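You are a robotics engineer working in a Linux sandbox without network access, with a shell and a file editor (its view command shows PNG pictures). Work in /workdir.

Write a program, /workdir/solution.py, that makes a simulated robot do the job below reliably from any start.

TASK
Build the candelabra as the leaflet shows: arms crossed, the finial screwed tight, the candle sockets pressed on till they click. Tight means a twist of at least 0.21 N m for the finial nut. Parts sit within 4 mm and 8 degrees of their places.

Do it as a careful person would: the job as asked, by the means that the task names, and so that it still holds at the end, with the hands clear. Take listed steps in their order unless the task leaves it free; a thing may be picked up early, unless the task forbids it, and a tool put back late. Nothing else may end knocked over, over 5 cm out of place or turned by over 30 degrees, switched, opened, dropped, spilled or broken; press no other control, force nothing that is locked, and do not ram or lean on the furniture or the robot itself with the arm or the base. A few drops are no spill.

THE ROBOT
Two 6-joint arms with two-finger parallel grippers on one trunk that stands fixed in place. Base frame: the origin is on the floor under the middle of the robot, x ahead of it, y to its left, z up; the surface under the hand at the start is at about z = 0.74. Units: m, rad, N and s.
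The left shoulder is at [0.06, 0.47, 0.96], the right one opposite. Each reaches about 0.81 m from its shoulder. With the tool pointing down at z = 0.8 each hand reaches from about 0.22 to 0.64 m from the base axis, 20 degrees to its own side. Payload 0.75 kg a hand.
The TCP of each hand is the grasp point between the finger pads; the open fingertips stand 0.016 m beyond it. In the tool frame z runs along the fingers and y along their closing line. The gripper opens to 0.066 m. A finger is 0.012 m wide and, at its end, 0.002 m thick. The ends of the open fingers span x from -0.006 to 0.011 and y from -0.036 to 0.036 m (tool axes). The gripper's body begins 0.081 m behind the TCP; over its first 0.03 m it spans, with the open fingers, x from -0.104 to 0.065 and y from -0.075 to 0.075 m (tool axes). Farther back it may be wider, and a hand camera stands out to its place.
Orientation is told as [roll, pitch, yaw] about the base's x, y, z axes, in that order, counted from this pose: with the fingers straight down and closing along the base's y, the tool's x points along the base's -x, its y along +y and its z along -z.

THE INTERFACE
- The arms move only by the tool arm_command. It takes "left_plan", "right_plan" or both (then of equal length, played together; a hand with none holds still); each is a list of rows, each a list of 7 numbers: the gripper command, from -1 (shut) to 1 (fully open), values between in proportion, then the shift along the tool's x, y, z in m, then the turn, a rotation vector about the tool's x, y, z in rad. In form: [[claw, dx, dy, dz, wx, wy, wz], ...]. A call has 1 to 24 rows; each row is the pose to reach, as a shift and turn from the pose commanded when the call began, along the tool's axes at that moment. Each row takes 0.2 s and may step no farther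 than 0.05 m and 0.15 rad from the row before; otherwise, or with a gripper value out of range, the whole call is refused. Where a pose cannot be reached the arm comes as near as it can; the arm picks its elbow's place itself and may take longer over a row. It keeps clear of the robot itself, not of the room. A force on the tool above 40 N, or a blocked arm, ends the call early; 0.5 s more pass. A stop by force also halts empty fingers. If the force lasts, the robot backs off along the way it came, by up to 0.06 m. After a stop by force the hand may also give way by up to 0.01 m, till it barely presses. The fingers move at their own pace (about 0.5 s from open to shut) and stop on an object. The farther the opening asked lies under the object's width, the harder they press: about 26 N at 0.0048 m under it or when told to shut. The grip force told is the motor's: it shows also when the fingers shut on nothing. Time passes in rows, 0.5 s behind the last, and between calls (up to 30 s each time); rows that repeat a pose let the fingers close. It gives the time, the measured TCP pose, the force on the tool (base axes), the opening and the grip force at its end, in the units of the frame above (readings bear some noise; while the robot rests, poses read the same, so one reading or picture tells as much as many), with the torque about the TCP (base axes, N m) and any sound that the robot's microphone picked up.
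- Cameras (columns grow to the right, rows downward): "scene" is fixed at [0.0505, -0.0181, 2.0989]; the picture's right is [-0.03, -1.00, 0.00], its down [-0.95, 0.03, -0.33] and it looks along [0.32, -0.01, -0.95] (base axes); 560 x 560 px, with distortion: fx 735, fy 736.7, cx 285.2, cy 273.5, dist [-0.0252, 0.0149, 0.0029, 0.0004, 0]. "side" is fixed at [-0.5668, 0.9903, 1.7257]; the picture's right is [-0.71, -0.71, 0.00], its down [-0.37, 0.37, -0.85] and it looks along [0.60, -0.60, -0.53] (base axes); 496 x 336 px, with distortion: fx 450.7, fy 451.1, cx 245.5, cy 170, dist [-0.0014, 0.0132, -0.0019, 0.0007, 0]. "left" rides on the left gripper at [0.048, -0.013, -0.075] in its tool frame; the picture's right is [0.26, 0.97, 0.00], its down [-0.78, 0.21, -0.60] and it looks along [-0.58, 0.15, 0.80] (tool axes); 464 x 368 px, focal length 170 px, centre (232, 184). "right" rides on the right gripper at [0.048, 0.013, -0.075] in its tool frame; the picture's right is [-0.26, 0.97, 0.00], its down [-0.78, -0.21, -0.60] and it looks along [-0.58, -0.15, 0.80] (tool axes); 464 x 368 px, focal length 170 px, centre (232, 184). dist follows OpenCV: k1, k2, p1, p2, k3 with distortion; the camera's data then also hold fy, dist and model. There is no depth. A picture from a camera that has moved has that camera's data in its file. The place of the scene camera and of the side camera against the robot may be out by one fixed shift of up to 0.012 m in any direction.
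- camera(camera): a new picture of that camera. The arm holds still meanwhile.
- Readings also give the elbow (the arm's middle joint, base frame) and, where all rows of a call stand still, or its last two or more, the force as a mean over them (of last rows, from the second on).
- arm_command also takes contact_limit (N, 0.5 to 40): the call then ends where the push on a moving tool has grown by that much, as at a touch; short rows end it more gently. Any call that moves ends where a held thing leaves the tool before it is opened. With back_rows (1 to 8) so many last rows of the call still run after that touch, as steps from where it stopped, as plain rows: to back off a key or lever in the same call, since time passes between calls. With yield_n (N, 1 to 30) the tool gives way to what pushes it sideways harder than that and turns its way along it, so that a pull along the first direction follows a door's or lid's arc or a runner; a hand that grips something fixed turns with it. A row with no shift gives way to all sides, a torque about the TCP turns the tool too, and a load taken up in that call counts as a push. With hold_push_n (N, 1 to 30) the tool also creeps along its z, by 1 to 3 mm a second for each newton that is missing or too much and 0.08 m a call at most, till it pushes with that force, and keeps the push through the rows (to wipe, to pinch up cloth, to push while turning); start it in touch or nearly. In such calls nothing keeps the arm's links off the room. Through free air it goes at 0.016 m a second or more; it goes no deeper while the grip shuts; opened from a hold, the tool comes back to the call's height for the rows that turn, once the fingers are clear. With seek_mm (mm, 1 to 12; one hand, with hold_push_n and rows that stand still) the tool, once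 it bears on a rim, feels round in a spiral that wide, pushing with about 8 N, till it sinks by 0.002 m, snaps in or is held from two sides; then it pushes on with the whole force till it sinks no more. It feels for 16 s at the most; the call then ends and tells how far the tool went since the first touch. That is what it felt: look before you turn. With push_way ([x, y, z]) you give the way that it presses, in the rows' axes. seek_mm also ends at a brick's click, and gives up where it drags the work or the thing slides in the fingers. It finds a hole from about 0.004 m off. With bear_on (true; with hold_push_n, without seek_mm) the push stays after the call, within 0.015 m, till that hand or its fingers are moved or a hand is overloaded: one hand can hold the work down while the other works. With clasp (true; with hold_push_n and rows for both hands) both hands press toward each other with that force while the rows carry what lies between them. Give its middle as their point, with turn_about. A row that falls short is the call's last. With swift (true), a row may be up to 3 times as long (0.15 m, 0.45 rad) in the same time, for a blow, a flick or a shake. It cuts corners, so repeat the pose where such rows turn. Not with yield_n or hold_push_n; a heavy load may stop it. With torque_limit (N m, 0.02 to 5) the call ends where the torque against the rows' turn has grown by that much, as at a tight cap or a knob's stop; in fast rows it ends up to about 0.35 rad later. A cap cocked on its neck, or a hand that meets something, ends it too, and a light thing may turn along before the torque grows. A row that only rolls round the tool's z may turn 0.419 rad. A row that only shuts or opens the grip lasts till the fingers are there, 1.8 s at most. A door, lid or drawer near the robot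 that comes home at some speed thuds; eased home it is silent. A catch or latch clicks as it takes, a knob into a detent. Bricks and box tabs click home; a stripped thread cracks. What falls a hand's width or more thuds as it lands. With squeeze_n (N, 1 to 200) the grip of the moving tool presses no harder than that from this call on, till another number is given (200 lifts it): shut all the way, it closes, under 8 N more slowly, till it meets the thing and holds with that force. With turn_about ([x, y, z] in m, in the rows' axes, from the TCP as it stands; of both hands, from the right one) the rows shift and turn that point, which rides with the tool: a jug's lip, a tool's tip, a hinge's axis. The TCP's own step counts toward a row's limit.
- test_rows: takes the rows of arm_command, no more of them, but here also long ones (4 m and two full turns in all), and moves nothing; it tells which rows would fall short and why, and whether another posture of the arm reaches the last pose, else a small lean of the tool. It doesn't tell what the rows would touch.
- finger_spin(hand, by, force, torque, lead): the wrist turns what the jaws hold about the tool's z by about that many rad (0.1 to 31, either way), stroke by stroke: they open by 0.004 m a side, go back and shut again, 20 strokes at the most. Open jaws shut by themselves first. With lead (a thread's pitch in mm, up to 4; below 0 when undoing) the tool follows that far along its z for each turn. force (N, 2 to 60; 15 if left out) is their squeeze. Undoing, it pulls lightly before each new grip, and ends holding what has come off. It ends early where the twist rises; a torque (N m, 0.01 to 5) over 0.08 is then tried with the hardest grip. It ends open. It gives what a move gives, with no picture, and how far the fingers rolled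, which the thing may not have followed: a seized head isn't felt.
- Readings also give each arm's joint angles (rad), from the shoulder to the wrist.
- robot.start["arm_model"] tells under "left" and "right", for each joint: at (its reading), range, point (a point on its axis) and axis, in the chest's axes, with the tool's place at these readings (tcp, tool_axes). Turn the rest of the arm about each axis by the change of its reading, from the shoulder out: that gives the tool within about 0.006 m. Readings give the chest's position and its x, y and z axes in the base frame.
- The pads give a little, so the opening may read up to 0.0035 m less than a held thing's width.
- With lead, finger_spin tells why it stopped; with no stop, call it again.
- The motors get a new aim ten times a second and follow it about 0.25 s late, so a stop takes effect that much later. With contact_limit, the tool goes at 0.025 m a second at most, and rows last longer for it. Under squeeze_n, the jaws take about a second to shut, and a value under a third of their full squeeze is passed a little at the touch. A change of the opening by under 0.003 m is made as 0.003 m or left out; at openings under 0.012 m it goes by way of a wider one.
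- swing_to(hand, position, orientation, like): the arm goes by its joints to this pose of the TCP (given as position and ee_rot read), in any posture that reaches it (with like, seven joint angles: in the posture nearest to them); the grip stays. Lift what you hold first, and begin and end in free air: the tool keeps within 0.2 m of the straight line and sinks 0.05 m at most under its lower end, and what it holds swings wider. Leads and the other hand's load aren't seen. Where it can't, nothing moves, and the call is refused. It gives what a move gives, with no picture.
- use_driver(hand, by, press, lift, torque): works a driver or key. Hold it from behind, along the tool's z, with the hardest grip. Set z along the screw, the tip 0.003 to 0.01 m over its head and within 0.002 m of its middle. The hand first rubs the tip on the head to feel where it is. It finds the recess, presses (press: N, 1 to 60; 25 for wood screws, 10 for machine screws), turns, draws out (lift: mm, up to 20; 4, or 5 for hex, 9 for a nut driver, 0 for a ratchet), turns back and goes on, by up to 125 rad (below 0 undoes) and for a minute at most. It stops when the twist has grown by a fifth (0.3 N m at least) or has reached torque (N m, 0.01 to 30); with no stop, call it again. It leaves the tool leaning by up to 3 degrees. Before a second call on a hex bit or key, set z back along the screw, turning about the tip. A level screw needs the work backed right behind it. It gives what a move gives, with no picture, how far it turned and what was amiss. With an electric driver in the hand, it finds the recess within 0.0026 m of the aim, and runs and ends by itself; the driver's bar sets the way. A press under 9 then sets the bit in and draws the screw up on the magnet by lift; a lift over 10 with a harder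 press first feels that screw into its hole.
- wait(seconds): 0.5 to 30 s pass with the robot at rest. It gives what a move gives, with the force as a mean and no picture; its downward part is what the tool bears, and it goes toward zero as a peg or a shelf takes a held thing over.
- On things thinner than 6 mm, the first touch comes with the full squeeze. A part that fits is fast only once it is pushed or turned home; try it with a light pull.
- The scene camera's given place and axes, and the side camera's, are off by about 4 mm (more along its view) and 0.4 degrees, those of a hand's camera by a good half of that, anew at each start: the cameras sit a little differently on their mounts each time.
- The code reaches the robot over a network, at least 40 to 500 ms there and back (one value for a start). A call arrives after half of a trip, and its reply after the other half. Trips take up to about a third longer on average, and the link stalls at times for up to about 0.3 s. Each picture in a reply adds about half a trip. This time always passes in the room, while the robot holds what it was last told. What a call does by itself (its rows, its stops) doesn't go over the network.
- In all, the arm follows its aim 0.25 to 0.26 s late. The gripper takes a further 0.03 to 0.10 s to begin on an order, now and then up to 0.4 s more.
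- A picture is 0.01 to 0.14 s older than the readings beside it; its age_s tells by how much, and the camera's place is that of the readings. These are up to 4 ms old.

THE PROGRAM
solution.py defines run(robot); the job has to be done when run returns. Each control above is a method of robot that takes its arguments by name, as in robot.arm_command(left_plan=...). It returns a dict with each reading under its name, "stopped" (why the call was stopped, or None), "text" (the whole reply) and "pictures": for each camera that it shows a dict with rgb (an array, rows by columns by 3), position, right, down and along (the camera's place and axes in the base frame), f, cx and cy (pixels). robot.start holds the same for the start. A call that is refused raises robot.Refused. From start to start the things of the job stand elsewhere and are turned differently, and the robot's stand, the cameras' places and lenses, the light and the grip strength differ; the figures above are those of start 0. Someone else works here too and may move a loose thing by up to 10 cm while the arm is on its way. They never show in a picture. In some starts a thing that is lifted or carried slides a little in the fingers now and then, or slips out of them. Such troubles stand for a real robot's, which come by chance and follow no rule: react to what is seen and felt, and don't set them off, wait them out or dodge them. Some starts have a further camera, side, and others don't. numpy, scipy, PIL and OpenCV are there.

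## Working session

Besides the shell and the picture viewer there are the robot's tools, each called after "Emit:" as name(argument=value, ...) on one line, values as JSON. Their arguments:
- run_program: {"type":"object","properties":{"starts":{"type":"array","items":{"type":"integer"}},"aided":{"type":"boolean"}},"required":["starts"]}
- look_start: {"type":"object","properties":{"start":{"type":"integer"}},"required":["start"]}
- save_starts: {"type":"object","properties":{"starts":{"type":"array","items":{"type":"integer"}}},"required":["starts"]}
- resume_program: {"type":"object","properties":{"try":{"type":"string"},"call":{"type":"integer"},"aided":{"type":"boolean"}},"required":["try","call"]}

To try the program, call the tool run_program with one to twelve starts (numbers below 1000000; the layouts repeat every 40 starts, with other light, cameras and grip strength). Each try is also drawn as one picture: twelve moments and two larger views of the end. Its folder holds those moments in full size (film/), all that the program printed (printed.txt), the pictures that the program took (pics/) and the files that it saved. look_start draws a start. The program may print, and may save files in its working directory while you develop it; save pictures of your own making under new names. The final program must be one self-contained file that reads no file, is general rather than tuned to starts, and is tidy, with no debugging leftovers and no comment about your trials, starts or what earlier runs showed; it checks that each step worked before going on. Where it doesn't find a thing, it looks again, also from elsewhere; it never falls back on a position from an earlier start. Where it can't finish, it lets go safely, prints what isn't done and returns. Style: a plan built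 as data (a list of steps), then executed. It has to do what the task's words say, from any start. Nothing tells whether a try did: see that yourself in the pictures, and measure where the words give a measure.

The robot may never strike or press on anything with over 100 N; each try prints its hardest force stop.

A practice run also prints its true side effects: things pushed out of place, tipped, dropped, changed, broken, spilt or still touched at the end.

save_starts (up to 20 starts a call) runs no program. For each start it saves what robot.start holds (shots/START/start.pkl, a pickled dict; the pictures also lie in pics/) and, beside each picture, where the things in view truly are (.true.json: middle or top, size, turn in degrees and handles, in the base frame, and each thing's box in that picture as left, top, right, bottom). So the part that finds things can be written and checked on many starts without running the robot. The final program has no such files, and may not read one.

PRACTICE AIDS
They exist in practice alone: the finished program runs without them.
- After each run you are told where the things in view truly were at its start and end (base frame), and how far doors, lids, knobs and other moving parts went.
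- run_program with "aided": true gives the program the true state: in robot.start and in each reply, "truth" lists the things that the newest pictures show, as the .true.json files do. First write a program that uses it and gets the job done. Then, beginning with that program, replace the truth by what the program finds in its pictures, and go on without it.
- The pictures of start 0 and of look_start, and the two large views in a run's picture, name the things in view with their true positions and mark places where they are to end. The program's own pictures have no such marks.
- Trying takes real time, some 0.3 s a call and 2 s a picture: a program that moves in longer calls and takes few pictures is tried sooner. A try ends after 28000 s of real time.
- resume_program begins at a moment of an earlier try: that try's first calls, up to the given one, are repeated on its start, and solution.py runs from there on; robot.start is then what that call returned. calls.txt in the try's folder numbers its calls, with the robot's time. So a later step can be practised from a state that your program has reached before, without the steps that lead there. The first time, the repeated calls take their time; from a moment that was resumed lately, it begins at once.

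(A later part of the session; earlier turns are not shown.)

View /workdir/runs/078_start238/film.png

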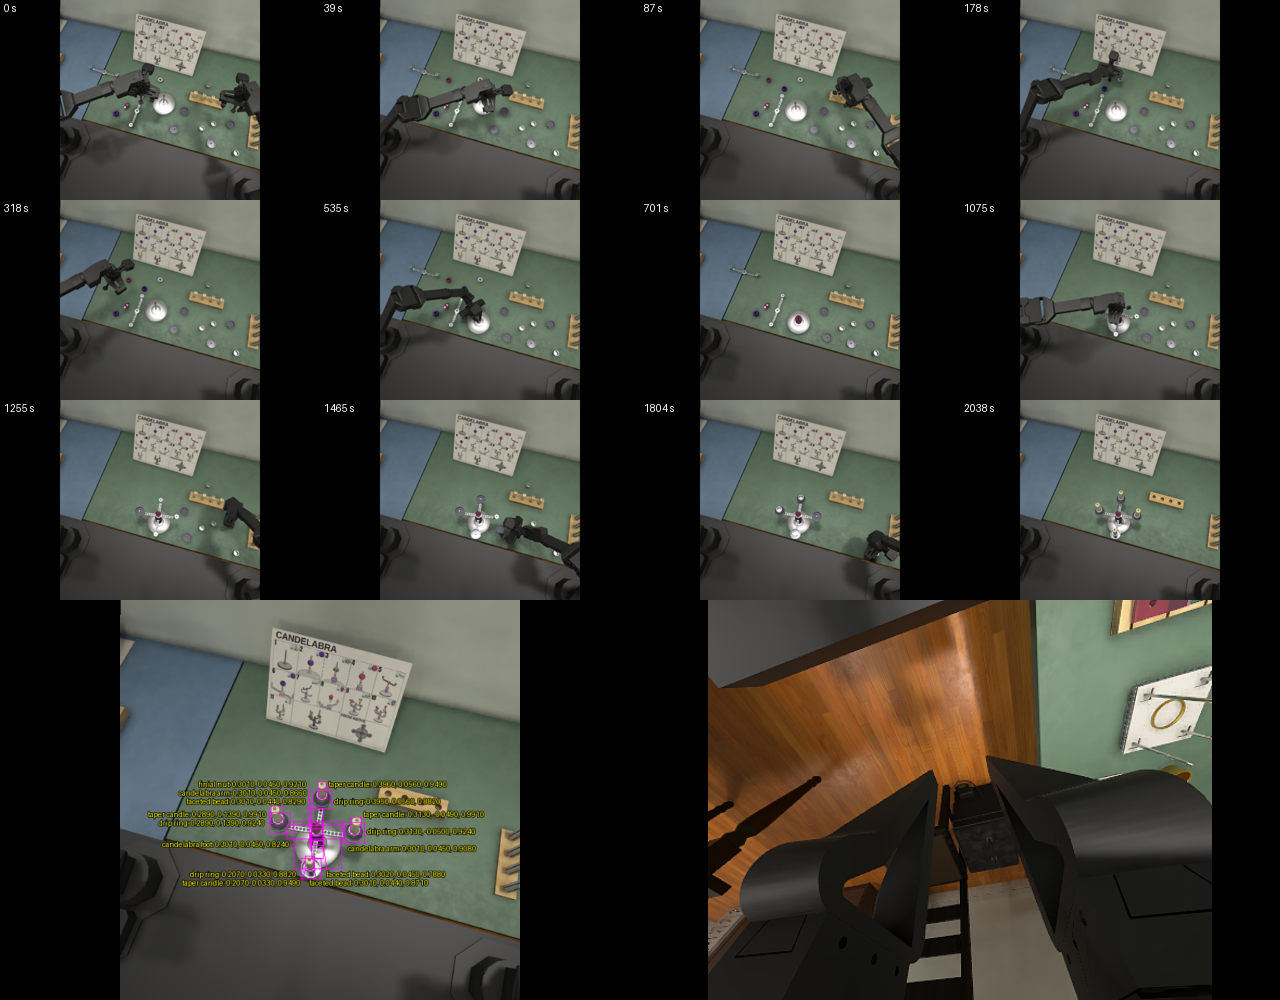

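Emit:
run_program(starts=[246,247,248,249,250,251,252,253,254,255,256,257])

```text
start 246: the program ran to its end; ended at 1267 s after 849 calls; force stops 0; side effects: none; picture: runs/079_start246/film.png
truly, at the start (base frame, m): candelabra foot middle [0.491, -0.027, 0.824], turned 175.0 degrees; faceted bead middle [0.575, 0.324, 0.754], turned 111.0 degrees; gem spacer middle [0.381, 0.356, 0.746], turned -124.0 degrees; faceted bead middle [0.252, 0.059, 0.754], turned -23.0 degrees; candelabra arm middle [0.426, 0.084, 0.763], turned 2.0 degrees; faceted bead middle [0.261, 0.288, 0.754], turned 49.0 degrees; candelabra arm middle [0.557, 0.21, 0.763], turned 167.0 degrees; drip ring middle [0.255, -0.081, 0.747], turned -72.0 degrees; taper candle middle [0.49, -0.176, 0.8], turned -99.0 degrees; drip ring middle [0.327, -0.469, 0.747], turned -84.0 degrees; taper candle middle [0.482, -0.228, 0.8], turned -99.0 degrees; drip ring middle [0.317, -0.263, 0.747], turned -83.0 degrees; taper candle middle [0.474, -0.279, 0.8], turned -99.0 degrees; drip ring middle [0.581, -0.254, 0.747], turned 91.0 degrees; taper candle middle [0.465, -0.33, 0.8], turned -99.0 degrees; finial nut middle [0.375, 0.221, 0.755], turned -147.0 degrees
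truly, at the end (base frame, m): candelabra foot middle [0.288, -0.016, 0.824], turned -132.0 degrees; faceted bead middle [0.288, -0.016, 0.788], turned 61.0 degrees; gem spacer middle [0.288, -0.017, 0.808], turned -54.0 degrees; faceted bead middle [0.288, -0.017, 0.829], turned 107.0 degrees; candelabra arm middle [0.288, -0.016, 0.866], turned -45.0 degrees; faceted bead middle [0.288, -0.016, 0.871], turned 168.0 degrees; candelabra arm middle [0.288, -0.016, 0.908], turned -131.0 degrees; drip ring middle [0.221, 0.051, 0.882], turned -173.0 degrees; taper candle middle [0.351, 0.055, 0.991], turned 30.0 degrees; drip ring middle [0.356, -0.083, 0.882], turned 56.0 degrees; taper candle middle [0.22, 0.05, 0.949], turned 71.0 degrees; drip ring middle [0.351, 0.054, 0.924], turned 56.0 degrees; taper candle middle [0.225, -0.087, 0.991], turned -160.0 degrees; drip ring middle [0.225, -0.087, 0.924], turned 112.0 degrees; taper candle middle [0.356, -0.083, 0.949], turned -159.0 degrees; finial nut middle [0.288, -0.016, 0.921], turned 171.0 degrees
The finial is tightened to 0.40 N m.
The candelabra is built.

start 247: the program ran to its end; ended at 1620 s after 880 calls; force stops 0; side effects: none; picture: runs/079_start247/film.png
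truly, at the start (base frame, m): candelabra foot middle [0.406, 0.068, 0.824], turned 3.0 degrees; faceted bead middle [0.593, 0.029, 0.754], turned -136.0 degrees; gem spacer middle [0.249, 0.339, 0.746], turned 109.0 degrees; faceted bead middle [0.349, 0.345, 0.754], turned -132.0 degrees; candelabra arm middle [0.391, 0.227, 0.763], turned -164.0 degrees; faceted bead middle [0.47, 0.399, 0.754], turned -152.0 degrees; candelabra arm middle [0.35, 0.469, 0.763], turned 1.0 degrees; drip ring middle [0.261, -0.093, 0.747], turned -85.0 degrees; taper candle middle [0.47, -0.181, 0.8], turned -83.0 degrees; drip ring middle [0.271, 0.102, 0.747], turned 55.0 degrees; taper candle middle [0.476, -0.232, 0.8], turned -83.0 degrees; drip ring middle [0.38, -0.131, 0.747], turned -125.0 degrees; taper candle middle [0.482, -0.284, 0.8], turned -83.0 degrees; drip ring middle [0.383, -0.229, 0.747], turned 25.0 degrees; taper candle middle [0.489, -0.336, 0.8], turned -83.0 degrees; finial nut middle [0.541, 0.434, 0.755], turned -149.0 degrees
truly, at the end (base frame, m): candelabra foot middle [0.314, 0.037, 0.824], turned -23.0 degrees; faceted bead middle [0.315, 0.037, 0.871], turned 102.0 degrees; gem spacer middle [0.314, 0.037, 0.808], turned -164.0 degrees; faceted bead middle [0.314, 0.038, 0.829], turned -41.0 degrees; candelabra arm middle [0.314, 0.037, 0.866], turned -113.0 degrees; faceted bead middle [0.315, 0.037, 0.788], turned 163.0 degrees; candelabra arm middle [0.314, 0.037, 0.908], turned 156.0 degrees; drip ring middle [0.276, -0.051, 0.882], turned 75.0 degrees; taper candle middle [0.227, 0.075, 0.991], turned 66.0 degrees; drip ring middle [0.351, 0.124, 0.882], turned -74.0 degrees; taper candle middle [0.277, -0.051, 0.949], turned -83.0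 degrees; drip ring middle [0.401, -0.002, 0.924], turned -25.0 degrees; taper candle middle [0.401, -0.002, 0.991], turned -173.0 degrees; drip ring middle [0.228, 0.075, 0.924], turned 106.0 degrees; taper candle middle [0.352, 0.124, 0.949], turned -163.0 degrees; finial nut middle [0.314, 0.037, 0.921], turned 57.0 degrees
The finial is tightened to 0.38 N m.
The candelabra is built.

start 248: the program ran to its end; ended at 1375 s after 836 calls; force stops 0; side effects: none; picture: runs/079_start248/film.png
truly, at the start (base frame, m): candelabra foot middle [0.287, 0.05, 0.824], turned 69.0 degrees; faceted bead middle [0.504, 0.489, 0.754], turned -143.0 degrees; gem spacer middle [0.481, 0.399, 0.746], turned 70.0 degrees; faceted bead middle [0.203, 0.194, 0.754], turned 35.0 degrees; candelabra arm middle [0.459, 0.233, 0.763], turned 163.0 degrees; faceted bead middle [0.342, 0.396, 0.754], turned 146.0 degrees; candelabra arm middle [0.348, 0.32, 0.763], turned 0.0 degrees; drip ring middle [0.331, -0.229, 0.747], turned -117.0 degrees; taper candle middle [0.433, -0.068, 0.8], turned -84.0 degrees; drip ring middle [0.338, -0.132, 0.747], turned -169.0 degrees; taper candle middle [0.439, -0.12, 0.8], turned -84.0 degrees; drip ring middle [0.581, -0.176, 0.747], turned -88.0 degrees; taper candle middle [0.444, -0.171, 0.8], turned -84.0 degrees; drip ring middle [0.428, 0.027, 0.747], turned 115.0 degrees; taper candle middle [0.45, -0.223, 0.8], turned -84.0 degrees; finial nut middle [0.527, 0.328, 0.755], turned 108.0 degrees
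truly, at the end (base frame, m): candelabra foot middle [0.311, 0.03, 0.824], turned 57.0 degrees; faceted bead middle [0.312, 0.031, 0.788], turned -93.0 degrees; gem spacer middle [0.311, 0.031, 0.808], turned 44.0 degrees; faceted bead middle [0.311, 0.03, 0.829], turned 46.0 degrees; candelabra arm middle [0.311, 0.031, 0.866], turned -124.0 degrees; faceted bead middle [0.31, 0.03, 0.871], turned -155.0 degrees; candelabra arm middle [0.311, 0.031, 0.908], turned -35.0 degrees; drip ring middle [0.233, 0.085, 0.924], turned 83.0 degrees; taper candle middle [0.258, -0.048, 0.949], turned -164.0 degrees; drip ring middle [0.388, -0.023, 0.924], turned -19.0 degrees; taper candle middle [0.389, -0.023, 0.991], turned -94.0 degrees; drip ring middle [0.258, -0.049, 0.882], turned -58.0 degrees; taper candle middle [0.232, 0.084, 0.991], turned -154.0 degrees; drip ring middle [0.363, 0.11, 0.882], turned 34.0 degrees; taper candle middle [0.364, 0.109, 0.949], turned -175.0 degrees; finial nut middle [0.311, 0.03, 0.921], turned 70.0 degrees
The finial is tightened to 0.40 N m.
The candelabra is built.

start 249: the program ran to its end; ended at 1330 s after 872 calls; force stops 0; side effects: none; picture: runs/079_start249/film.png
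truly, at the start (base frame, m): candelabra foot middle [0.498, 0.084, 0.824], turned 90.0 degrees; faceted bead middle [0.36, 0.442, 0.754], turned -91.0 degrees; gem spacer middle [0.349, 0.156, 0.746], turned -29.0 degrees; faceted bead middle [0.412, 0.308, 0.754], turned -90.0 degrees; candelabra arm middle [0.377, 0.22, 0.763], turned -3.0 degrees; faceted bead middle [0.57, 0.444, 0.754], turned 24.0 degrees; candelabra arm middle [0.558, 0.36, 0.763], turned -15.0 degrees; drip ring middle [0.323, -0.117, 0.747], turned 49.0 degrees; taper candle middle [0.561, -0.034, 0.8], turned -102.0 degrees; drip ring middle [0.504, -0.36, 0.747], turned 135.0 degrees; taper candle middle [0.55, -0.085, 0.8], turned -102.0 degrees; drip ring middle [0.634, 0.062, 0.747], turned -170.0 degrees; taper candle middle [0.54, -0.136, 0.8], turned -102.0 degrees; drip ring middle [0.643, -0.072, 0.747], turned -6.0 degrees; taper candle middle [0.529, -0.187, 0.8], turned -102.0 degrees; finial nut middle [0.531, 0.227, 0.755], turned -70.0 degrees
truly, at the end (base frame, m): candelabra foot middle [0.321, 0.018, 0.824], turned 75.0 degrees; faceted bead middle [0.32, 0.018, 0.871], turned -23.0 degrees; gem spacer middle [0.321, 0.018, 0.808], turned 59.0 degrees; faceted bead middle [0.321, 0.018, 0.829], turned 9.0 degrees; candelabra arm middle [0.321, 0.018, 0.866], turned 73.0 degrees; faceted bead middle [0.321, 0.018, 0.788], turned 84.0 degrees; candelabra arm middle [0.321, 0.018, 0.908], turned -17.0 degrees; drip ring middle [0.23, 0.047, 0.924], turned 59.0 degrees; taper candle middle [0.292, -0.073, 0.949], turned -152.0 degrees; drip ring middle [0.411, -0.01, 0.924], turned 6.0 degrees; taper candle middle [0.349, 0.108, 0.949], turned 178.0 degrees; drip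 ring middle [0.349, 0.109, 0.882], turned 50.0 degrees; taper candle middle [0.23, 0.046, 0.991], turned -92.0 degrees; drip ring middle [0.292, -0.072, 0.882], turned 114.0 degrees; taper candle middle [0.411, -0.01, 0.991], turned -91.0 degrees; finial nut middle [0.321, 0.018, 0.921], turned 37.0 degrees
Could not thread the second arm across the first: the arm is not where it was.
The finial is tightened to 0.39 N m.
The candelabra is built.

start 250: the program ran to its end; ended at 1394 s after 917 calls; force stops 0; side effects: none; picture: runs/079_start250/film.png
truly, at the start (base frame, m): candelabra foot middle [0.447, 0.018, 0.824], turned -157.0 degrees; faceted bead middle [0.39, 0.268, 0.754], turned 48.0 degrees; gem spacer middle [0.224, 0.207, 0.746], turned 138.0 degrees; faceted bead middle [0.288, 0.063, 0.754], turned 179.0 degrees; candelabra arm middle [0.339, 0.153, 0.763], turned -1.0 degrees; faceted bead middle [0.223, 0.064, 0.754], turned -62.0 degrees; candelabra arm middle [0.521, 0.239, 0.763], turned -83.0 degrees; drip ring middle [0.213, -0.076, 0.747], turned 113.0 degrees; taper candle middle [0.446, -0.171, 0.8], turned -89.0 degrees; drip ring middle [0.267, -0.245, 0.747], turned -139.0 degrees; taper candle middle [0.447, -0.223, 0.8], turned -89.0 degrees; drip ring middle [0.368, -0.412, 0.747], turned -105.0 degrees; taper candle middle [0.448, -0.275, 0.8], turned -89.0 degrees; drip ring middle [0.358, -0.247, 0.747], turned -159.0 degrees; taper candle middle [0.449, -0.327, 0.8], turned -89.0 degrees; finial nut middle [0.316, 0.379, 0.755], turned 154.0 degrees
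truly, at the end (base frame, m): candelabra foot middle [0.351, 0.033, 0.824], turned -167.0 degrees; faceted bead middle [0.351, 0.032, 0.788], turned 138.0 degrees; gem spacer middle [0.351, 0.033, 0.808], turned -101.0 degrees; faceted bead middle [0.351, 0.033, 0.829], turned -20.0 degrees; candelabra arm middle [0.35, 0.033, 0.908], turned -79.0 degrees; faceted bead middle [0.35, 0.034, 0.871], turned 106.0 degrees; candelabra arm middle [0.351, 0.033, 0.866], turned -167.0 degrees; drip ring middle [0.368, -0.06, 0.924], turned -144.0 degrees; taper candle middle [0.258, 0.012, 0.949], turned 51.0 degrees; drip ring middle [0.332, 0.127, 0.924], turned 120.0 degrees; taper candle middle [0.369, -0.06, 0.991], turned -69.0 degrees; drip ring middle [0.443, 0.054, 0.882], turned -155.0 degrees; taper candle middle [0.443, 0.054, 0.949], turned 171.0 degrees; drip ring middle [0.258, 0.012, 0.882], turned -130.0 degrees; taper candle middle [0.332, 0.126, 0.991], turned -169.0 degrees; finial nut middle [0.351, 0.033, 0.921], turned 19.0 degrees
Could not clear the table round the foot: the ring is not where it was.
The finial is tightened to 0.42 N m.
The candelabra is built.

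start 251: the program ran to its end; ended at 1736 s after 945 calls; force stops 0; side effects: none; picture: runs/079_start251/film.png
truly, at the start (base frame, m): candelabra foot middle [0.531, 0.072, 0.824], turned -96.0 degrees; faceted bead middle [0.419, 0.404, 0.754], turned 34.0 degrees; gem spacer middle [0.555, 0.478, 0.746], turned -51.0 degrees; faceted bead middle [0.412, 0.261, 0.754], turned 44.0 degrees; candelabra arm middle [0.506, 0.202, 0.763], turned 179.0 degrees; faceted bead middle [0.521, 0.41, 0.754], turned 113.0 degrees; candelabra arm middle [0.604, 0.303, 0.763], turned 157.0 degrees; drip ring middle [0.44, -0.328, 0.747], turned -98.0 degrees; taper candle middle [0.658, -0.093, 0.8], turned -97.0 degrees; drip ring middle [0.371, -0.024, 0.747], turned -143.0 degrees; taper candle middle [0.651, -0.144, 0.8], turned -97.0 degrees; drip ring middle [0.388, 0.064, 0.747], turned -7.0 degrees; taper candle middle [0.645, -0.196, 0.8], turned -97.0 degrees; drip ring middle [0.657, 0.111, 0.747], turned 169.0 degrees; taper candle middle [0.639, -0.248, 0.8], turned -97.0 degrees; finial nut middle [0.349, 0.445, 0.755], turned 44.0 degrees
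truly, at the end (base frame, m): candelabra foot middle [0.364, 0.018, 0.824], turned -92.0 degrees; faceted bead middle [0.364, 0.019, 0.788], turned -137.0 degrees; gem spacer middle [0.364, 0.018, 0.808], turned -100.0 degrees; faceted bead middle [0.364, 0.019, 0.829], turned 173.0 degrees; candelabra arm middle [0.364, 0.019, 0.866], turned 177.0 degrees; faceted bead middle [0.364, 0.019, 0.871], turned 72.0 degrees; candelabra arm middle [0.364, 0.019, 0.908], turned 88.0 degrees; drip ring middle [0.459, 0.015, 0.882], turned 85.0 degrees; taper candle middle [0.361, -0.077, 0.991], turned -98.0 degrees; drip ring middle [0.269, 0.023, 0.882], turned 107.0 degrees; taper candle middle [0.269, 0.023, 0.949], turned -58.0 degrees; drip ring middle [0.367, 0.114, 0.924], turned -137.0 degrees; taper candle middle [0.458, 0.014, 0.949], turned -77.0 degrees; drip ring middle [0.361, -0.076, 0.924], turned 138.0 degrees; taper candle middle [0.367, 0.113, 0.991], turned -96.0 degrees; finial nut middle [0.364, 0.018, 0.921], turned 55.0 degrees
The finial is tightened to 0.41 N m.
Could not put on drip ring 4: the ring does not sit in its place.
Could not press socket 4 until it clicks: the socket does not click.
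The candelabra is built.

start 252: the program ran to its end; ended at 1425 s after 847 calls; force stops 0; side effects: none; picture: runs/079_start252/film.png
truly, at the start (base frame, m): candelabra foot middle [0.447, 0.074, 0.824], turned -20.0 degrees; faceted bead middle [0.244, 0.359, 0.754], turned 167.0 degrees; gem spacer middle [0.281, 0.116, 0.746], turned -158.0 degrees; faceted bead middle [0.561, 0.341, 0.754], turned -176.0 degrees; candelabra arm middle [0.579, 0.089, 0.763], turned -94.0 degrees; faceted bead middle [0.291, 0.416, 0.754], turned 177.0 degrees; candelabra arm middle [0.34, 0.226, 0.763], turned 7.0 degrees; drip ring middle [0.358, -0.421, 0.747], turned 117.0 degrees; taper candle middle [0.528, -0.172, 0.8], turned -95.0 degrees; drip ring middle [0.302, 0.014, 0.747], turned -93.0 degrees; taper candle middle [0.523, -0.224, 0.8], turned -95.0 degrees; drip ring middle [0.595, -0.418, 0.747], turned -102.0 degrees; taper candle middle [0.519, -0.275, 0.8], turned -95.0 degrees; drip ring middle [0.381, -0.247, 0.747], turned 172.0 degrees; taper candle middle [0.514, -0.327, 0.8], turned -95.0 degrees; finial nut middle [0.345, 0.333, 0.755], turned -43.0 degrees
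truly, at the end (base frame, m): candelabra foot middle [0.323, 0.022, 0.824], turned -39.0 degrees; faceted bead middle [0.324, 0.022, 0.871], turned -114.0 degrees; gem spacer middle [0.323, 0.023, 0.808], turned 13.0 degrees; faceted bead middle [0.323, 0.023, 0.829], turned -107.0 degrees; candelabra arm middle [0.323, 0.022, 0.908], turned -130.0 degrees; faceted bead middle [0.323, 0.022, 0.788], turned -105.0 degrees; candelabra arm middle [0.324, 0.023, 0.866], turned -39.0 degrees; drip ring middle [0.262, -0.05, 0.924], turned 37.0 degrees; taper candle middle [0.262, -0.05, 0.991], turned -96.0 degrees; drip ring middle [0.385, 0.094, 0.924], turned 48.0 degrees; taper candle middle [0.397, -0.037, 0.949], turned -95.0 degrees; drip ring middle [0.398, -0.036, 0.882], turned -11.0 degrees; taper candle middle [0.25, 0.082, 0.949], turned -65.0 degrees; drip ring middle [0.25, 0.082, 0.882], turned 22.0 degrees; taper candle middle [0.385, 0.094, 0.991], turned -165.0 degrees; finial nut middle [0.323, 0.022, 0.921], turned 36.0 degrees
The finial is tightened to 0.38 N m.
The candelabra is built.

start 253: the program ran to its end; ended at 1425 s after 911 calls; force stops 0; side effects: none; picture: runs/079_start253/film.png
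truly, at the start (base frame, m): candelabra foot middle [0.487, -0.018, 0.824], turned -1.0 degrees; faceted bead middle [0.574, 0.098, 0.754], turned -19.0 degrees; gem spacer middle [0.315, 0.423, 0.746], turned -13.0 degrees; faceted bead middle [0.625, 0.347, 0.754], turned -45.0 degrees; candelabra arm middle [0.325, 0.031, 0.763], turned -105.0 degrees; faceted bead middle [0.307, 0.197, 0.754], turned 146.0 degrees; candelabra arm middle [0.494, 0.232, 0.763], turned -5.0 degrees; drip ring middle [0.309, -0.132, 0.747], turned -85.0 degrees; taper candle middle [0.621, -0.194, 0.8], turned -90.0 degrees; drip ring middle [0.349, -0.226, 0.747], turned -101.0 degrees; taper candle middle [0.621, -0.246, 0.8], turned -90.0 degrees; drip ring middle [0.421, -0.143, 0.747], turned -105.0 degrees; taper candle middle [0.621, -0.298, 0.8], turned -90.0 degrees; drip ring middle [0.335, -0.35, 0.747], turned 52.0 degrees; taper candle middle [0.621, -0.35, 0.8], turned -90.0 degrees; finial nut middle [0.515, 0.313, 0.755], turned -57.0 degrees
truly, at the end (base frame, m): candelabra foot middle [0.304, 0.028, 0.824], turned 47.0 degrees; faceted bead middle [0.303, 0.027, 0.871], turned -40.0 degrees; gem spacer middle [0.303, 0.028, 0.808], turned 84.0 degrees; faceted bead middle [0.303, 0.028, 0.829], turned -95.0 degrees; candelabra arm middle [0.304, 0.028, 0.908], turned -135.0 degrees; faceted bead middle [0.303, 0.028, 0.788], turned 157.0 degrees; candelabra arm middle [0.304, 0.028, 0.866], turned -44.0 degrees; drip ring middle [0.372, -0.039, 0.882], turned -65.0 degrees; taper candle middle [0.237, -0.04, 0.991], turned -60.0 degrees; drip ring middle [0.37, 0.095, 0.924], turned 47.0 degrees; taper candle middle [0.372, -0.039, 0.949], turned -90.0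 degrees; drip ring middle [0.236, 0.094, 0.882], turned 125.0 degrees; taper candle middle [0.236, 0.094, 0.949], turned -70.0 degrees; drip ring middle [0.237, -0.04, 0.924], turned -36.0 degrees; taper candle middle [0.37, 0.095, 0.991], turned -109.0 degrees; finial nut middle [0.304, 0.028, 0.921], turned 58.0 degrees
Could not start the finial on its thread: the finial is not where it was.
Could not start the finial on its thread: stopped in row 22 (left hand): the held thing left the tool; the commanded pose is now the measured one.
The finial is tightened to 0.39 N m.
The candelabra is built.

start 254: the program ran to its end; ended at 1359 s after 908 calls; force stops 0; side effects: none; picture: runs/079_start254/film.png
truly, at the start (base frame, m): candelabra foot middle [0.344, 0.125, 0.824], turned 72.0 degrees; faceted bead middle [0.46, 0.303, 0.754], turned -26.0 degrees; gem spacer middle [0.256, 0.409, 0.746], turned -60.0 degrees; faceted bead middle [0.389, 0.34, 0.754], turned 9.0 degrees; candelabra arm middle [0.632, 0.303, 0.763], turned -127.0 degrees; faceted bead middle [0.327, 0.35, 0.754], turned -82.0 degrees; candelabra arm middle [0.51, 0.064, 0.763], turned 66.0 degrees; drip ring middle [0.468, -0.362, 0.747], turned 173.0 degrees; taper candle middle [0.451, -0.116, 0.8], turned -76.0 degrees; drip ring middle [0.289, -0.054, 0.747], turned -77.0 degrees; taper candle middle [0.463, -0.166, 0.8], turned -76.0 degrees; drip ring middle [0.59, -0.204, 0.747], turned -81.0 degrees; taper candle middle [0.475, -0.217, 0.8], turned -76.0 degrees; drip ring middle [0.364, -0.214, 0.747], turned -56.0 degrees; taper candle middle [0.488, -0.267, 0.8], turned -76.0 degrees; finial nut middle [0.496, 0.43, 0.755], turned 18.0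 degrees
truly, at the end (base frame, m): candelabra foot middle [0.329, 0.038, 0.824], turned 45.0 degrees; faceted bead middle [0.328, 0.038, 0.788], turned 56.0 degrees; gem spacer middle [0.328, 0.039, 0.808], turned -88.0 degrees; faceted bead middle [0.329, 0.039, 0.829], turned -21.0 degrees; candelabra arm middle [0.329, 0.038, 0.866], turned 138.0 degrees; faceted bead middle [0.329, 0.038, 0.871], turned 15.0 degrees; candelabra arm middle [0.328, 0.038, 0.908], turned 44.0 degrees; drip ring middle [0.399, -0.025, 0.882], turned 34.0 degrees; taper candle middle [0.259, -0.028, 0.991], turned 23.0 degrees; drip ring middle [0.398, 0.104, 0.924], turned 33.0 degrees; taper candle middle [0.399, -0.026, 0.949], turned -97.0 degrees; drip ring middle [0.259, -0.027, 0.924], turned -92.0 degrees; taper candle middle [0.258, 0.102, 0.949], turned -157.0 degrees; drip ring middle [0.258, 0.101, 0.882], turned 83.0 degrees; taper candle middle [0.397, 0.103, 0.991], turned -146.0 degrees; finial nut middle [0.329, 0.038, 0.921], turned 26.0 degrees
Could not start the finial on its thread: the finial is not where it was.
The finial is tightened to 0.38 N m.
The candelabra is built.

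start 255: the program ran to its end; ended at 1621 s after 883 calls; force stops 0; side effects: none; picture: runs/079_start255/film.png
truly, at the start (base frame, m): candelabra foot middle [0.425, -0.047, 0.824], turned -97.0 degrees; faceted bead middle [0.563, -0.001, 0.754], turned -71.0 degrees; gem spacer middle [0.524, 0.325, 0.746], turned 156.0 degrees; faceted bead middle [0.52, 0.235, 0.754], turned 176.0 degrees; candelabra arm middle [0.504, 0.102, 0.763], turned -168.0 degrees; faceted bead middle [0.404, 0.285, 0.754], turned -7.0 degrees; candelabra arm middle [0.346, 0.175, 0.763], turned 1.0 degrees; drip ring middle [0.296, -0.183, 0.747], turned 8.0 degrees; taper candle middle [0.489, -0.215, 0.8], turned -106.0 degrees; drip ring middle [0.263, -0.063, 0.747], turned -36.0 degrees; taper candle middle [0.474, -0.265, 0.8], turned -106.0 degrees; drip ring middle [0.586, -0.173, 0.747], turned 63.0 degrees; taper candle middle [0.46, -0.315, 0.8], turned -106.0 degrees; drip ring middle [0.592, -0.429, 0.747], turned 122.0 degrees; taper candle middle [0.445, -0.365, 0.8], turned -106.0 degrees; finial nut middle [0.341, 0.077, 0.755], turned 22.0 degrees
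truly, at the end (base frame, m): candelabra foot middle [0.327, 0.012, 0.824], turned -69.0 degrees; faceted bead middle [0.326, 0.012, 0.871], turned -128.0 degrees; gem spacer middle [0.327, 0.013, 0.808], turned 140.0 degrees; faceted bead middle [0.327, 0.012, 0.829], turned -146.0 degrees; candelabra arm middle [0.326, 0.012, 0.866], turned 110.0 degrees; faceted bead middle [0.327, 0.013, 0.788], turned -137.0 degrees; candelabra arm middle [0.327, 0.012, 0.908], turned 20.0 degrees; drip ring middle [0.416, 0.044, 0.924], turned -112.0 degrees; taper candle middle [0.416, 0.045, 0.991], turned 14.0 degrees; drip ring middle [0.36, -0.077, 0.882], turned 155.0 degrees; taper candle middle [0.293, 0.101, 0.949], turned 74.0 degrees; drip ring middle [0.237, -0.02, 0.924], turned 64.0 degrees; taper candle middle [0.237, -0.02, 0.991], turned -166.0 degrees; drip ring middle [0.293, 0.102, 0.882], turned -129.0 degrees; taper candle middle [0.36, -0.077, 0.949], turned -166.0 degrees; finial nut middle [0.327, 0.012, 0.921], turned 11.0 degrees
The finial is tightened to 0.43 N m.
The candelabra is built.

start 256: the program ran to its end; ended at 1290 s after 827 calls; force stops 0; side effects: none; picture: runs/079_start256/film.png
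truly, at the start (base frame, m): candelabra foot middle [0.553, -0.009, 0.824], turned 177.0 degrees; faceted bead middle [0.351, 0.338, 0.754], turned -88.0 degrees; gem spacer middle [0.536, 0.122, 0.746], turned 22.0 degrees; faceted bead middle [0.437, 0.396, 0.754], turned 110.0 degrees; candelabra arm middle [0.375, 0.148, 0.763], turned 8.0 degrees; faceted bead middle [0.545, 0.267, 0.754], turned 154.0 degrees; candelabra arm middle [0.379, 0.235, 0.763], turned 4.0 degrees; drip ring middle [0.413, -0.398, 0.747], turned 69.0 degrees; taper candle middle [0.606, -0.135, 0.8], turned -82.0 degrees; drip ring middle [0.396, -0.103, 0.747], turned -14.0 degrees; taper candle middle [0.613, -0.187, 0.8], turned -82.0 degrees; drip ring middle [0.535, -0.412, 0.747], turned -102.0 degrees; taper candle middle [0.621, -0.238, 0.8], turned -82.0 degrees; drip ring middle [0.464, -0.197, 0.747], turned -106.0 degrees; taper candle middle [0.628, -0.29, 0.8], turned -82.0 degrees; finial nut middle [0.595, 0.198, 0.755], turned -84.0 degrees
truly, at the end (base frame, m): candelabra foot middle [0.295, 0.047, 0.824], turned 160.0 degrees; faceted bead middle [0.294, 0.047, 0.871], turned 10.0 degrees; gem spacer middle [0.295, 0.047, 0.808], turned -9.0 degrees; faceted bead middle [0.295, 0.046, 0.829], turned 178.0 degrees; candelabra arm middle [0.294, 0.047, 0.866], turned 69.0 degrees; faceted bead middle [0.295, 0.047, 0.788], turned -148.0 degrees; candelabra arm middle [0.294, 0.047, 0.908], turned -21.0 degrees; drip ring middle [0.382, 0.012, 0.924], turned -51.0 degrees; taper candle middle [0.26, -0.042, 0.949], turned -42.0 degrees; drip ring middle [0.26, -0.042, 0.882], turned 6.0 degrees; taper candle middle [0.206, 0.081, 0.991], turned -52.0 degrees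; drip ring middle [0.206, 0.082, 0.924], turned -132.0 degrees; taper candle middle [0.383, 0.012, 0.991], turned -72.0 degrees; drip ring middle [0.328, 0.135, 0.882], turned 165.0 degrees; taper candle middle [0.328, 0.135, 0.949], turned -80.0 degrees; finial nut middle [0.295, 0.047, 0.921], turned 35.0 degrees
The finial is tightened to 0.39 N m.
The candelabra is built.

start 257: the program ran to its end; ended at 1698 s after 903 calls; force stops 0; side effects: none; picture: runs/079_start257/film.png
truly, at the start (base frame, m): candelabra foot middle [0.461, 0.034, 0.824], turned 101.0 degrees; faceted bead middle [0.459, 0.373, 0.754], turned 117.0 degrees; gem spacer middle [0.321, 0.096, 0.746], turned 78.0 degrees; faceted bead middle [0.476, 0.16, 0.754], turned 17.0 degrees; candelabra arm middle [0.318, 0.157, 0.763], turned 0.0 degrees; faceted bead middle [0.252, 0.349, 0.754], turned -122.0 degrees; candelabra arm middle [0.339, 0.219, 0.763], turned 0.0 degrees; drip ring middle [0.391, -0.334, 0.747], turned 22.0 degrees; taper candle middle [0.522, -0.172, 0.8], turned -102.0 degrees; drip ring middle [0.461, -0.094, 0.747], turned -84.0 degrees; taper candle middle [0.511, -0.223, 0.8], turned -102.0 degrees; drip ring middle [0.216, -0.101, 0.747], turned 165.0 degrees; taper candle middle [0.5, -0.274, 0.8], turned -102.0 degrees; drip ring middle [0.309, -0.202, 0.747], turned 31.0 degrees; taper candle middle [0.49, -0.324, 0.8], turned -102.0 degrees; finial nut middle [0.334, 0.351, 0.755], turned 152.0 degrees
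truly, at the end (base frame, m): candelabra foot middle [0.325, 0.024, 0.824], turned 133.0 degrees; faceted bead middle [0.325, 0.024, 0.788], turned -61.0 degrees; gem spacer middle [0.325, 0.025, 0.808], turned -12.0 degrees; faceted bead middle [0.324, 0.024, 0.829], turned 107.0 degrees; candelabra arm middle [0.325, 0.024, 0.866], turned 44.0 degrees; faceted bead middle [0.325, 0.024, 0.871], turned -62.0 degrees; candelabra arm middle [0.325, 0.024, 0.908], turned -47.0 degrees; drip ring middle [0.39, -0.045, 0.924], turned -141.0 degrees; taper candle middle [0.26, 0.093, 0.991], turned 18.0 degrees; drip ring middle [0.26, 0.093, 0.924], turned 97.0 degrees; taper candle middle [0.39, -0.045, 0.991], turned 38.0 degrees; drip ring middle [0.257, -0.041, 0.882], turned 95.0 degrees; taper candle middle [0.257, -0.042, 0.949], turned -162.0 degrees; drip ring middle [0.393, 0.091, 0.882], turned -19.0 degrees; taper candle middle [0.393, 0.09, 0.949], turned -172.0 degrees; finial nut middle [0.325, 0.024, 0.921], turned 69.0 degrees
Could not thread the first purple bead: stopped in row 4 (left hand): the held thing left the tool; the commanded pose is now the measured one.
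The finial is tightened to 0.40 N m.
The candelabra is built.
```

```bash
cd /workdir && grep -n "does not click\|does not sit in its place" solution.py && sed -n '/^def press_socket/,/^def /p' solution.py && sed -n '/^def attempt/,/^def run/p' solution.py && sed -n '/^PLAN/,/^def /p' solution.py
```

```text
1997:        raise Failed(f'the {part.kind} does not sit in its place')
2194:        raise Failed('the socket does not click')
def press_socket(bench):
    """Press the last socket straight down, with both fingertips on its rim, until it clicks."""
    socket, opening = bench.placed('socket')[-1], 0.022
    ways = [(np.array([0.007 if lean else 0.002, 0, 0.016]), attitude(heading, lean))
            for lean in (0, 0.1, 0.2, 0.3, 0.4) for heading in HEADINGS]
    poses = [(socket.at(0, CUP) - R @ tip, R) for tip, R in ways]
    arm, index = bench.best_hand(poses, opening, bench.columns(socket), 0.035)
    if index is None:
        raise Failed('no hand can press the socket')
    (tip, R), arm.opening = ways[index], opening
    bench.travel(arm, arm.joints(poses[index][0] + 0.035 * UP, R))
    check(bench, arm, socket, bench.pile(socket))
    arm.poise(socket.at(0, CUP) - R @ tip, R, tip, 0.009, 0.0006)
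    arm.sink(tip, socket.p[2] + CUP)
    start, lead = arm.aim, arm.compliance(tip)
    for force in np.arange(4, 37, 3):
        arm.send([start + force * lead] * 2)
        clicked = arm.heard('snap', 'click')
        if clicked or arm.push > 26:
            break
    arm.send([start])
    arm.line(arm.p + LOOK * UP, R, 0.012)
    if not clicked:
        raise Failed('the socket does not click')
    socket.p[2] -= 0.0015


PLAN = [
    ('find the parts', Bench.survey),
    ('bring the foot within reach of both hands', slide_foot),
    ('clear the table round the foot', clear_round),
    ('thread the first purple bead', thread, 'purple bead'),
    ('thread the spacer', thread, 'spacer'),
    ('thread the pink bead', thread, 'pink bead'),
    ('thread the first arm', thread_arm),
    ('thread the second purple bead', thread, 'purple bead'),
    ('thread the second arm across the first', thread_arm),
    ('start the finial on its thread', start_finial),
    ('screw the finial tight', screw_finial),
    *[(f'put on drip ring {n}', crown, 'ring') for n in (1, 2, 3, 4)],
    *[step for n in (1, 2, 3, 4) for step in ((f'put on socket {n}', crown, 'socket'),
                                              (f'press socket {n} until it clicks', press_socket))],
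    *[(f'put in candle {n}', crown, 'candle') for n in (1, 2, 3, 4)],
    ('take the hands away', Bench.park),
]


def withdraw(bench, arm):
def attempt(bench, text, action, *arguments):
    """Do one step, again if need be; tells whether it was done."""
    for arm in bench.arms:
        arm.balks = []
    for tries in range(6):
        try:
            if not (tries and recover(bench)):
                action(bench, *arguments)
            return True
        except (Failed, bench.robot.Refused, LookupError, ValueError) as trouble:
            print(f'Could not {text}: {trouble}.')
            for arm in bench.arms:
                arm.balks.append(arm.q)
    return False


def run(robot):
PLAN = [
    ('find the parts', Bench.survey),
    ('bring the foot within reach of both hands', slide_foot),
    ('clear the table round the foot', clear_round),
    ('thread the first purple bead', thread, 'purple bead'),
    ('thread the spacer', thread, 'spacer'),
    ('thread the pink bead', thread, 'pink bead'),
    ('thread the first arm', thread_arm),
    ('thread the second purple bead', thread, 'purple bead'),
    ('thread the second arm across the first', thread_arm),
    ('start the finial on its thread', start_finial),
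    ('screw the finial tight', screw_finial),
    *[(f'put on drip ring {n}', crown, 'ring') for n in (1, 2, 3, 4)],
    *[step for n in (1, 2, 3, 4) for step in ((f'put on socket {n}', crown, 'socket'),
                                              (f'press socket {n} until it clicks', press_socket))],
    *[(f'put in candle {n}', crown, 'candle') for n in (1, 2, 3, 4)],
    ('take the hands away', Bench.park),
]


def withdraw(bench, arm):
```

View /workdir/runs/079_start251/film.png

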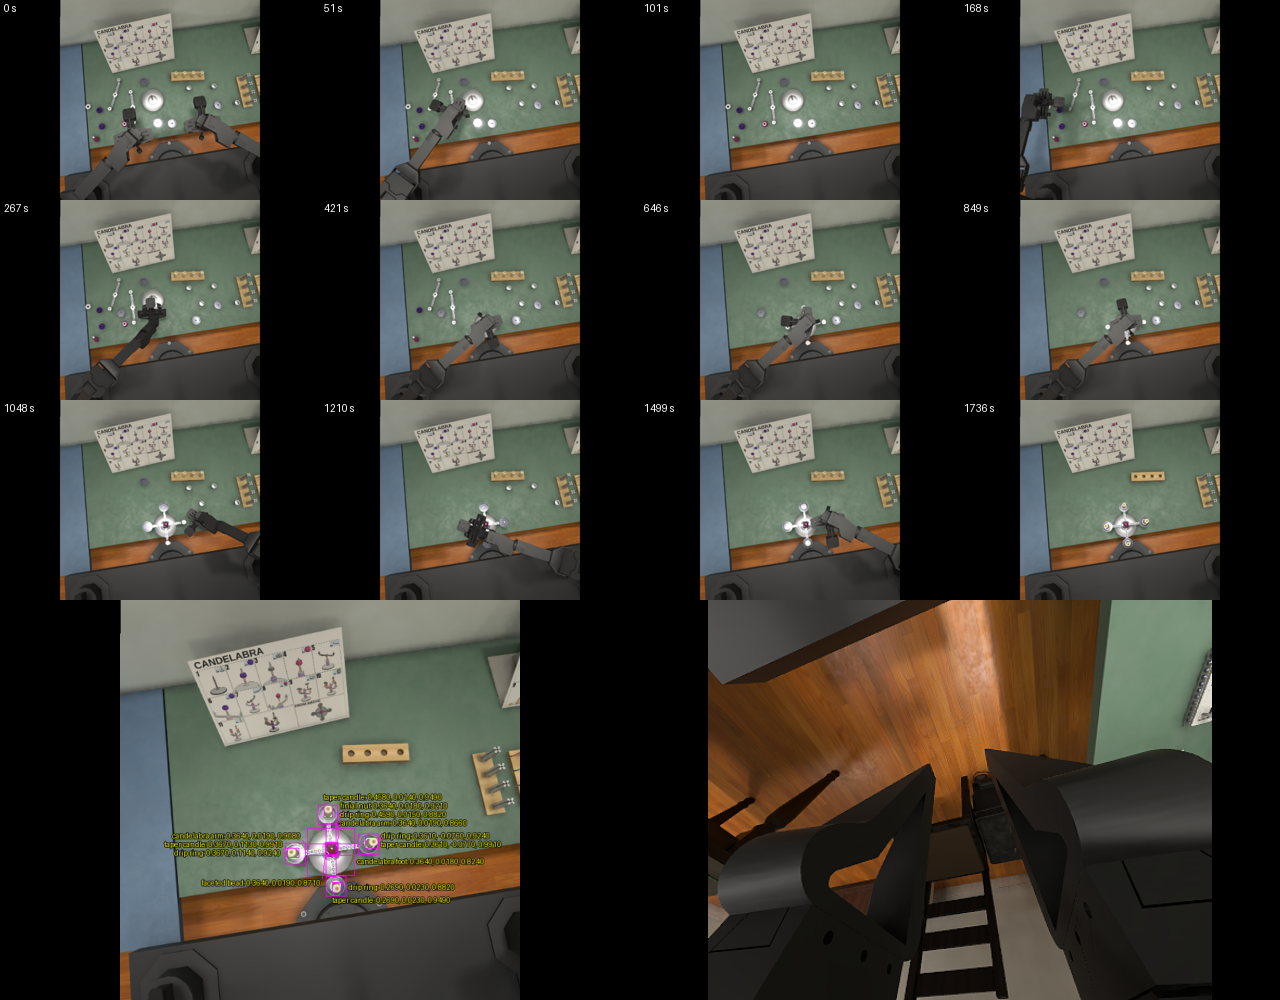

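```bash
cd /workdir && sed -n '/^def withdraw/,/^def attempt/p' solution.py && sed -n 1925,2002p solution.py && grep -n " wait" runs/079_start251/calls.txt; ls runs/079_start251/pics | wc -l; ls runs/079_start251/pics | grep png | tail -130 | tr '\n' ' '
```

```text
def withdraw(bench, arm):
    """Draw a hand back from whatever it was doing, and put down what it still holds."""
    arm.read(bench.robot.wait(seconds=0.5))
    if arm.held:
        arm.grip(0)
    if arm.width < EMPTY or not arm.held:
        arm.held = None
        arm.grip(min(arm.width + 0.011, WIDEST))
    top = max([TABLE + 0.03] + [top for x, y, _, _, top in bench.columns() if apart((x, y), arm.p) < 0.1])
    with contextlib.suppress(Failed):
        arm.line(arm.p + np.clip(top + 0.045 - arm.p[2], 0.01, 0.15) * UP, step=0.015)
    arm.reset(arm.aim)
    if arm.held:
        put_back(bench, arm)


def clear_hands(bench):
    for arm in bench.arms:
        if arm.aim is not arm.rest:
            withdraw(bench, arm)
    bench.park()


def recover(bench):
    """Clear the hands and look at the table afresh; tells whether the step has turned out to be done."""
    clear_hands(bench)
    return bench.built and bench.scan()


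def attempt(bench, text, action, *arguments):
    most = 5 * apart(foot.p, station)
    heading += np.clip(min(twists + [0], key=lambda twist: abs(wrap(yaw + twist - np.pi / 4, np.pi / 2))), -most, most)
    try:
        drag(arm, *rod_pose(foot.moved(station), held, heading))
    finally:
        foot.p = rod.p = np.r_[(arm.p + arm.R @ held.p)[:2], TABLE]
    foot.R = rod.R = rz(rod_yaw((bearing(arm.R[:, 1]), arm.width), pinch_rod(arm, foot, held, heading + step)))
    arm.grip(0.04)
    arm.line(stand_off(arm, arm.p, arm.R))
    arm.reset(arm.aim)
    locate(bench, arm, arm.look())
    if apart(foot.p, station) > 0.025 or max(overreach(bench, foot.p)) > 0:
        raise Failed('the foot did not come to its station')


def locate(bench, arm, view, near=()):
    """Correct the candelabra's place by a hand's picture: as a whole, then the parts `near` by themselves."""
    bench.true_up()
    hiding = [arm.holding()] if arm.held else []
    for freedom in (bench.freedom(0.007), bench.freedom(0.002), shifts(0.001, 0.001, 0.0015)):
        support = fit(bench.built, [view], freedom, hiding)
    if support < 0.42:
        bench.doubt = cylinders(*bench.built) + [0, 0, 0.1, 0, 0]
        raise Failed('the candelabra is not where it was')
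    hiding += [part for part in bench.others(*near) if part.kind != 'arm']
    if near and fit_about(near, view, hiding) < 0.42:
        raise Failed(f'the {near[0].kind} is not to be seen')


def offer(bench, arm, yaw, place, depth, step):
    """Bring the held part over its place, and tap about there until it sinks in by `depth`."""
    def mouth():
        return place.base.at(0, place.mouth)

    def pose():
        return tool_pose(arm.held.moved(mouth(), rz(yaw)), arm.held)

    bench.due = arm.held.kind, yaw, place
    p, R = pose()
    ahead = np.cross(R[:, 1], UP)
    forward = R[2, 2] < -0.95 and arm.joints(p + 0.04 * UP + 0.02 * ahead, R) is not None
    lookout = p + 0.04 * UP + 0.02 * ahead * forward
    bench.travel(arm, arm.joints(lookout, R, 0.2))
    for taps in (TAPS[:3], TAPS[:7], TAPS):
        view = arm.look()
        gauge(arm, view)
        locate(bench, arm, view, bench.pile(place.base))
        p, R = pose()
        for along, across in taps * step:
            arm.poise(p + along * ahead + across * R[:, 1], R, arm.held.p, 0.009, 0.0004)
            if arm.sink(arm.held.p, mouth()[2] - depth - 0.003) < mouth()[2] - depth:
                return
            arm.follow([arm.lowered(arm.q, arm.held.p, mouth()[2] + 0.014)])
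        arm.line(lookout, R)
    raise Failed(f'the {arm.held.kind} does not go on')


def lower_to(arm, z):
    """Lower the held part along what guides it; gives the height that it came to."""
    arm.line(arm.p + (z - arm.holding().p[2]) * UP, step=0.008)
    return arm.holding().p[2]


def check(bench, arm, part, near=()):
    """Make sure from above that a part of the candelabra sits where it belongs."""
    view = arm.look()
    locate(bench, arm, view, near)
    for bar in bench.placed('arm') if not near else ():
        fit([bar], [view], [turning(UP, 0.06)], bench.others(bar))
    seen = part.moved(part.p)
    support = fit([seen], [view], shifts(0.001, 0.001, 0.001), bench.others(part))
    if support < 0.4 or view.tint(seen) < 0.3 or np.linalg.norm(seen.p - part.p) > 0.0035:
        raise Failed(f'the {part.kind} does not sit in its place')


def inspect(bench, arm, yaw=0.0):
    """Count the part that was due as built, if it passes the check."""
    kind, _, place = bench.due
611:611 1133.9 s wait
816:816 1520.8 s wait
282
026_left.png 028_left.png 031_left.png 033_left.png 039_right.png 041_right.png 044_right.png 046_right.png 049_right.png 051_right.png 054_right.png 056_right.png 059_right.png 061_right.png 065_scene.png 069_left.png 073_left.png 081_right.png 089_left.png 099_left.png 1003_right.png 101_left.png 110_left.png 118_right.png 128_right.png 130_right.png 140_right.png 147_left.png 167_left.png 170_left.png 182_left.png 185_left.png 192_left.png 195_left.png 206_left.png 209_left.png 220_left.png 223_left.png 232_left.png 235_left.png 246_left.png 248_left.png 259_left.png 261_left.png 274_left.png 276_left.png 284_left.png 286_left.png 298_left.png 302_left.png 312_left.png 314_left.png 326_left.png 328_left.png 340_left.png 344_left.png 353_left.png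 356_left.png 368_left.png 370_left.png 396_left.png 407_left.png 419_left.png 433_left.png 447_left.png 458_left.png 470_left.png 486_left.png 499_left.png 512_left.png 523_left.png 541_left.png 543_left.png 554_left.png 557_left.png 568_left.png 574_right.png 582_right.png 586_right.png 606_right.png 608_right.png 620_right.png 622_right.png 636_right.png 642_left.png 653_left.png 655_left.png 664_left.png 672_scene.png 675_right.png 678_right.png 680_right.png 682_right.png 695_right.png 697_right.png 707_right.png 713_left.png 728_right.png 742_right.png 744_right.png 752_right.png 758_left.png 774_right.png 782_right.png 785_right.png 800_right.png 802_right.png 816_right.png 827_right.png 830_right.png 837_right.png 856_right.png 858_right.png 882_scene.png 885_right.png 897_right.png 909_right.png 911_right.png 918_right.png 920_right.png 935_right.png 937_right.png 951_right.png 953_right.png 965_right.png 967_right.png 977_right.png 979_right.png 993_right.png 995_right.png 
```

```bash
cd /workdir && sed -n 2000,2030p solution.py && sed -n '/    def scan/,/    def [a-r]/p' solution.py | head -70; cat mos.py | head -20; P=runs/079_start251/pics; python3 mos.py 3 1 $P/655_left.png $P/664_left.png $P/675_right.png $P/858_right.png $P/885_right.png $P/897_right.png
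```

```text
def inspect(bench, arm, yaw=0.0):
    """Count the part that was due as built, if it passes the check."""
    kind, _, place = bench.due
    bench.built.append(Part(kind, place.base.at(0, place.rest), rz(yaw)))
    try:
        check(bench, arm, bench.built[-1], bench.pile(place.base))
    except Failed:
        bench.built.pop()
        raise
    bench.due = None


def on_rod(bench):
    """The next place on the rod."""
    return Place(bench.foot, COLLAR + sum(STACKED.get(part.kind, 0) for part in bench.built), ROD_TOP)


def stack_top(bench):
    return bench.foot.at(0, on_rod(bench).rest)


def keep_station(bench):
    """Bring the foot back if it has been moved while its rod was still bare."""
    if on_rod(bench).rest == COLLAR and apart(bench.foot.p, bench.reserved[0]) > 0.02:
        slide_foot(bench)
        clear_round(bench)


def thread(bench, kind):
    """Put a bead or the spacer on the rod, as far down as the hand has room."""
    def release():
    def scan(self):
        """Look at the whole table afresh: keep the parts that are where they were, and search for the others.
        Tells whether the part that was due has turned out to sit in its place."""
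        self.park()
        self.true_up()
        scene = self.overhead.look()
        if not self.find_foot([scene]) and not self.find_foot(self.look_round()):
            raise Failed('the foot is not to be seen')
        self.doubt = self.doubt[:0]
        scene.free[scene.covered(self.built) > 0] = 0
        self.loose = [part for part in self.loose if not self.gone(part, scene)]
        if not self.lying('rack'):
            self.loose += detect([scene], ['rack'], self.others())
        self.find_candles(scene)
        self.map_clutter(scene)
        seated = self.due and self.due[0] in self.missing() and self.find_due(*self.due)
        self.due = None
        self.search(scene)
        return seated

    def gone(self, part, scene):
import sys,cv2,numpy as np
def mosaic(ims,cols,scale=1,out='v/m.png',labels=None):
    ims=[cv2.resize(i,None,fx=scale,fy=scale,interpolation=cv2.INTER_CUBIC) if scale!=1 else i.copy() for i in ims]
    h=max(i.shape[0] for i in ims);w=max(i.shape[1] for i in ims)
    rows=(len(ims)+cols-1)//cols
    M=np.zeros((h*rows,w*cols,3),np.uint8)
    for k,i in enumerate(ims):
        if i.ndim==2: i=cv2.cvtColor(i,cv2.COLOR_GRAY2BGR)
        if labels: cv2.putText(i,str(labels[k]),(4,14),0,0.45,(0,255,255),1,cv2.LINE_AA)
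        M[k//cols*h:k//cols*h+i.shape[0],k%cols*w:k%cols*w+i.shape[1]]=i
    cv2.imwrite(out,M)
if __name__=='__main__':
    fs=sys.argv[3:]
    mosaic([cv2.imread(f) for f in fs],int(sys.argv[1]),float(sys.argv[2]),labels=[f.split('/')[-1][:-4] for f in fs])
```

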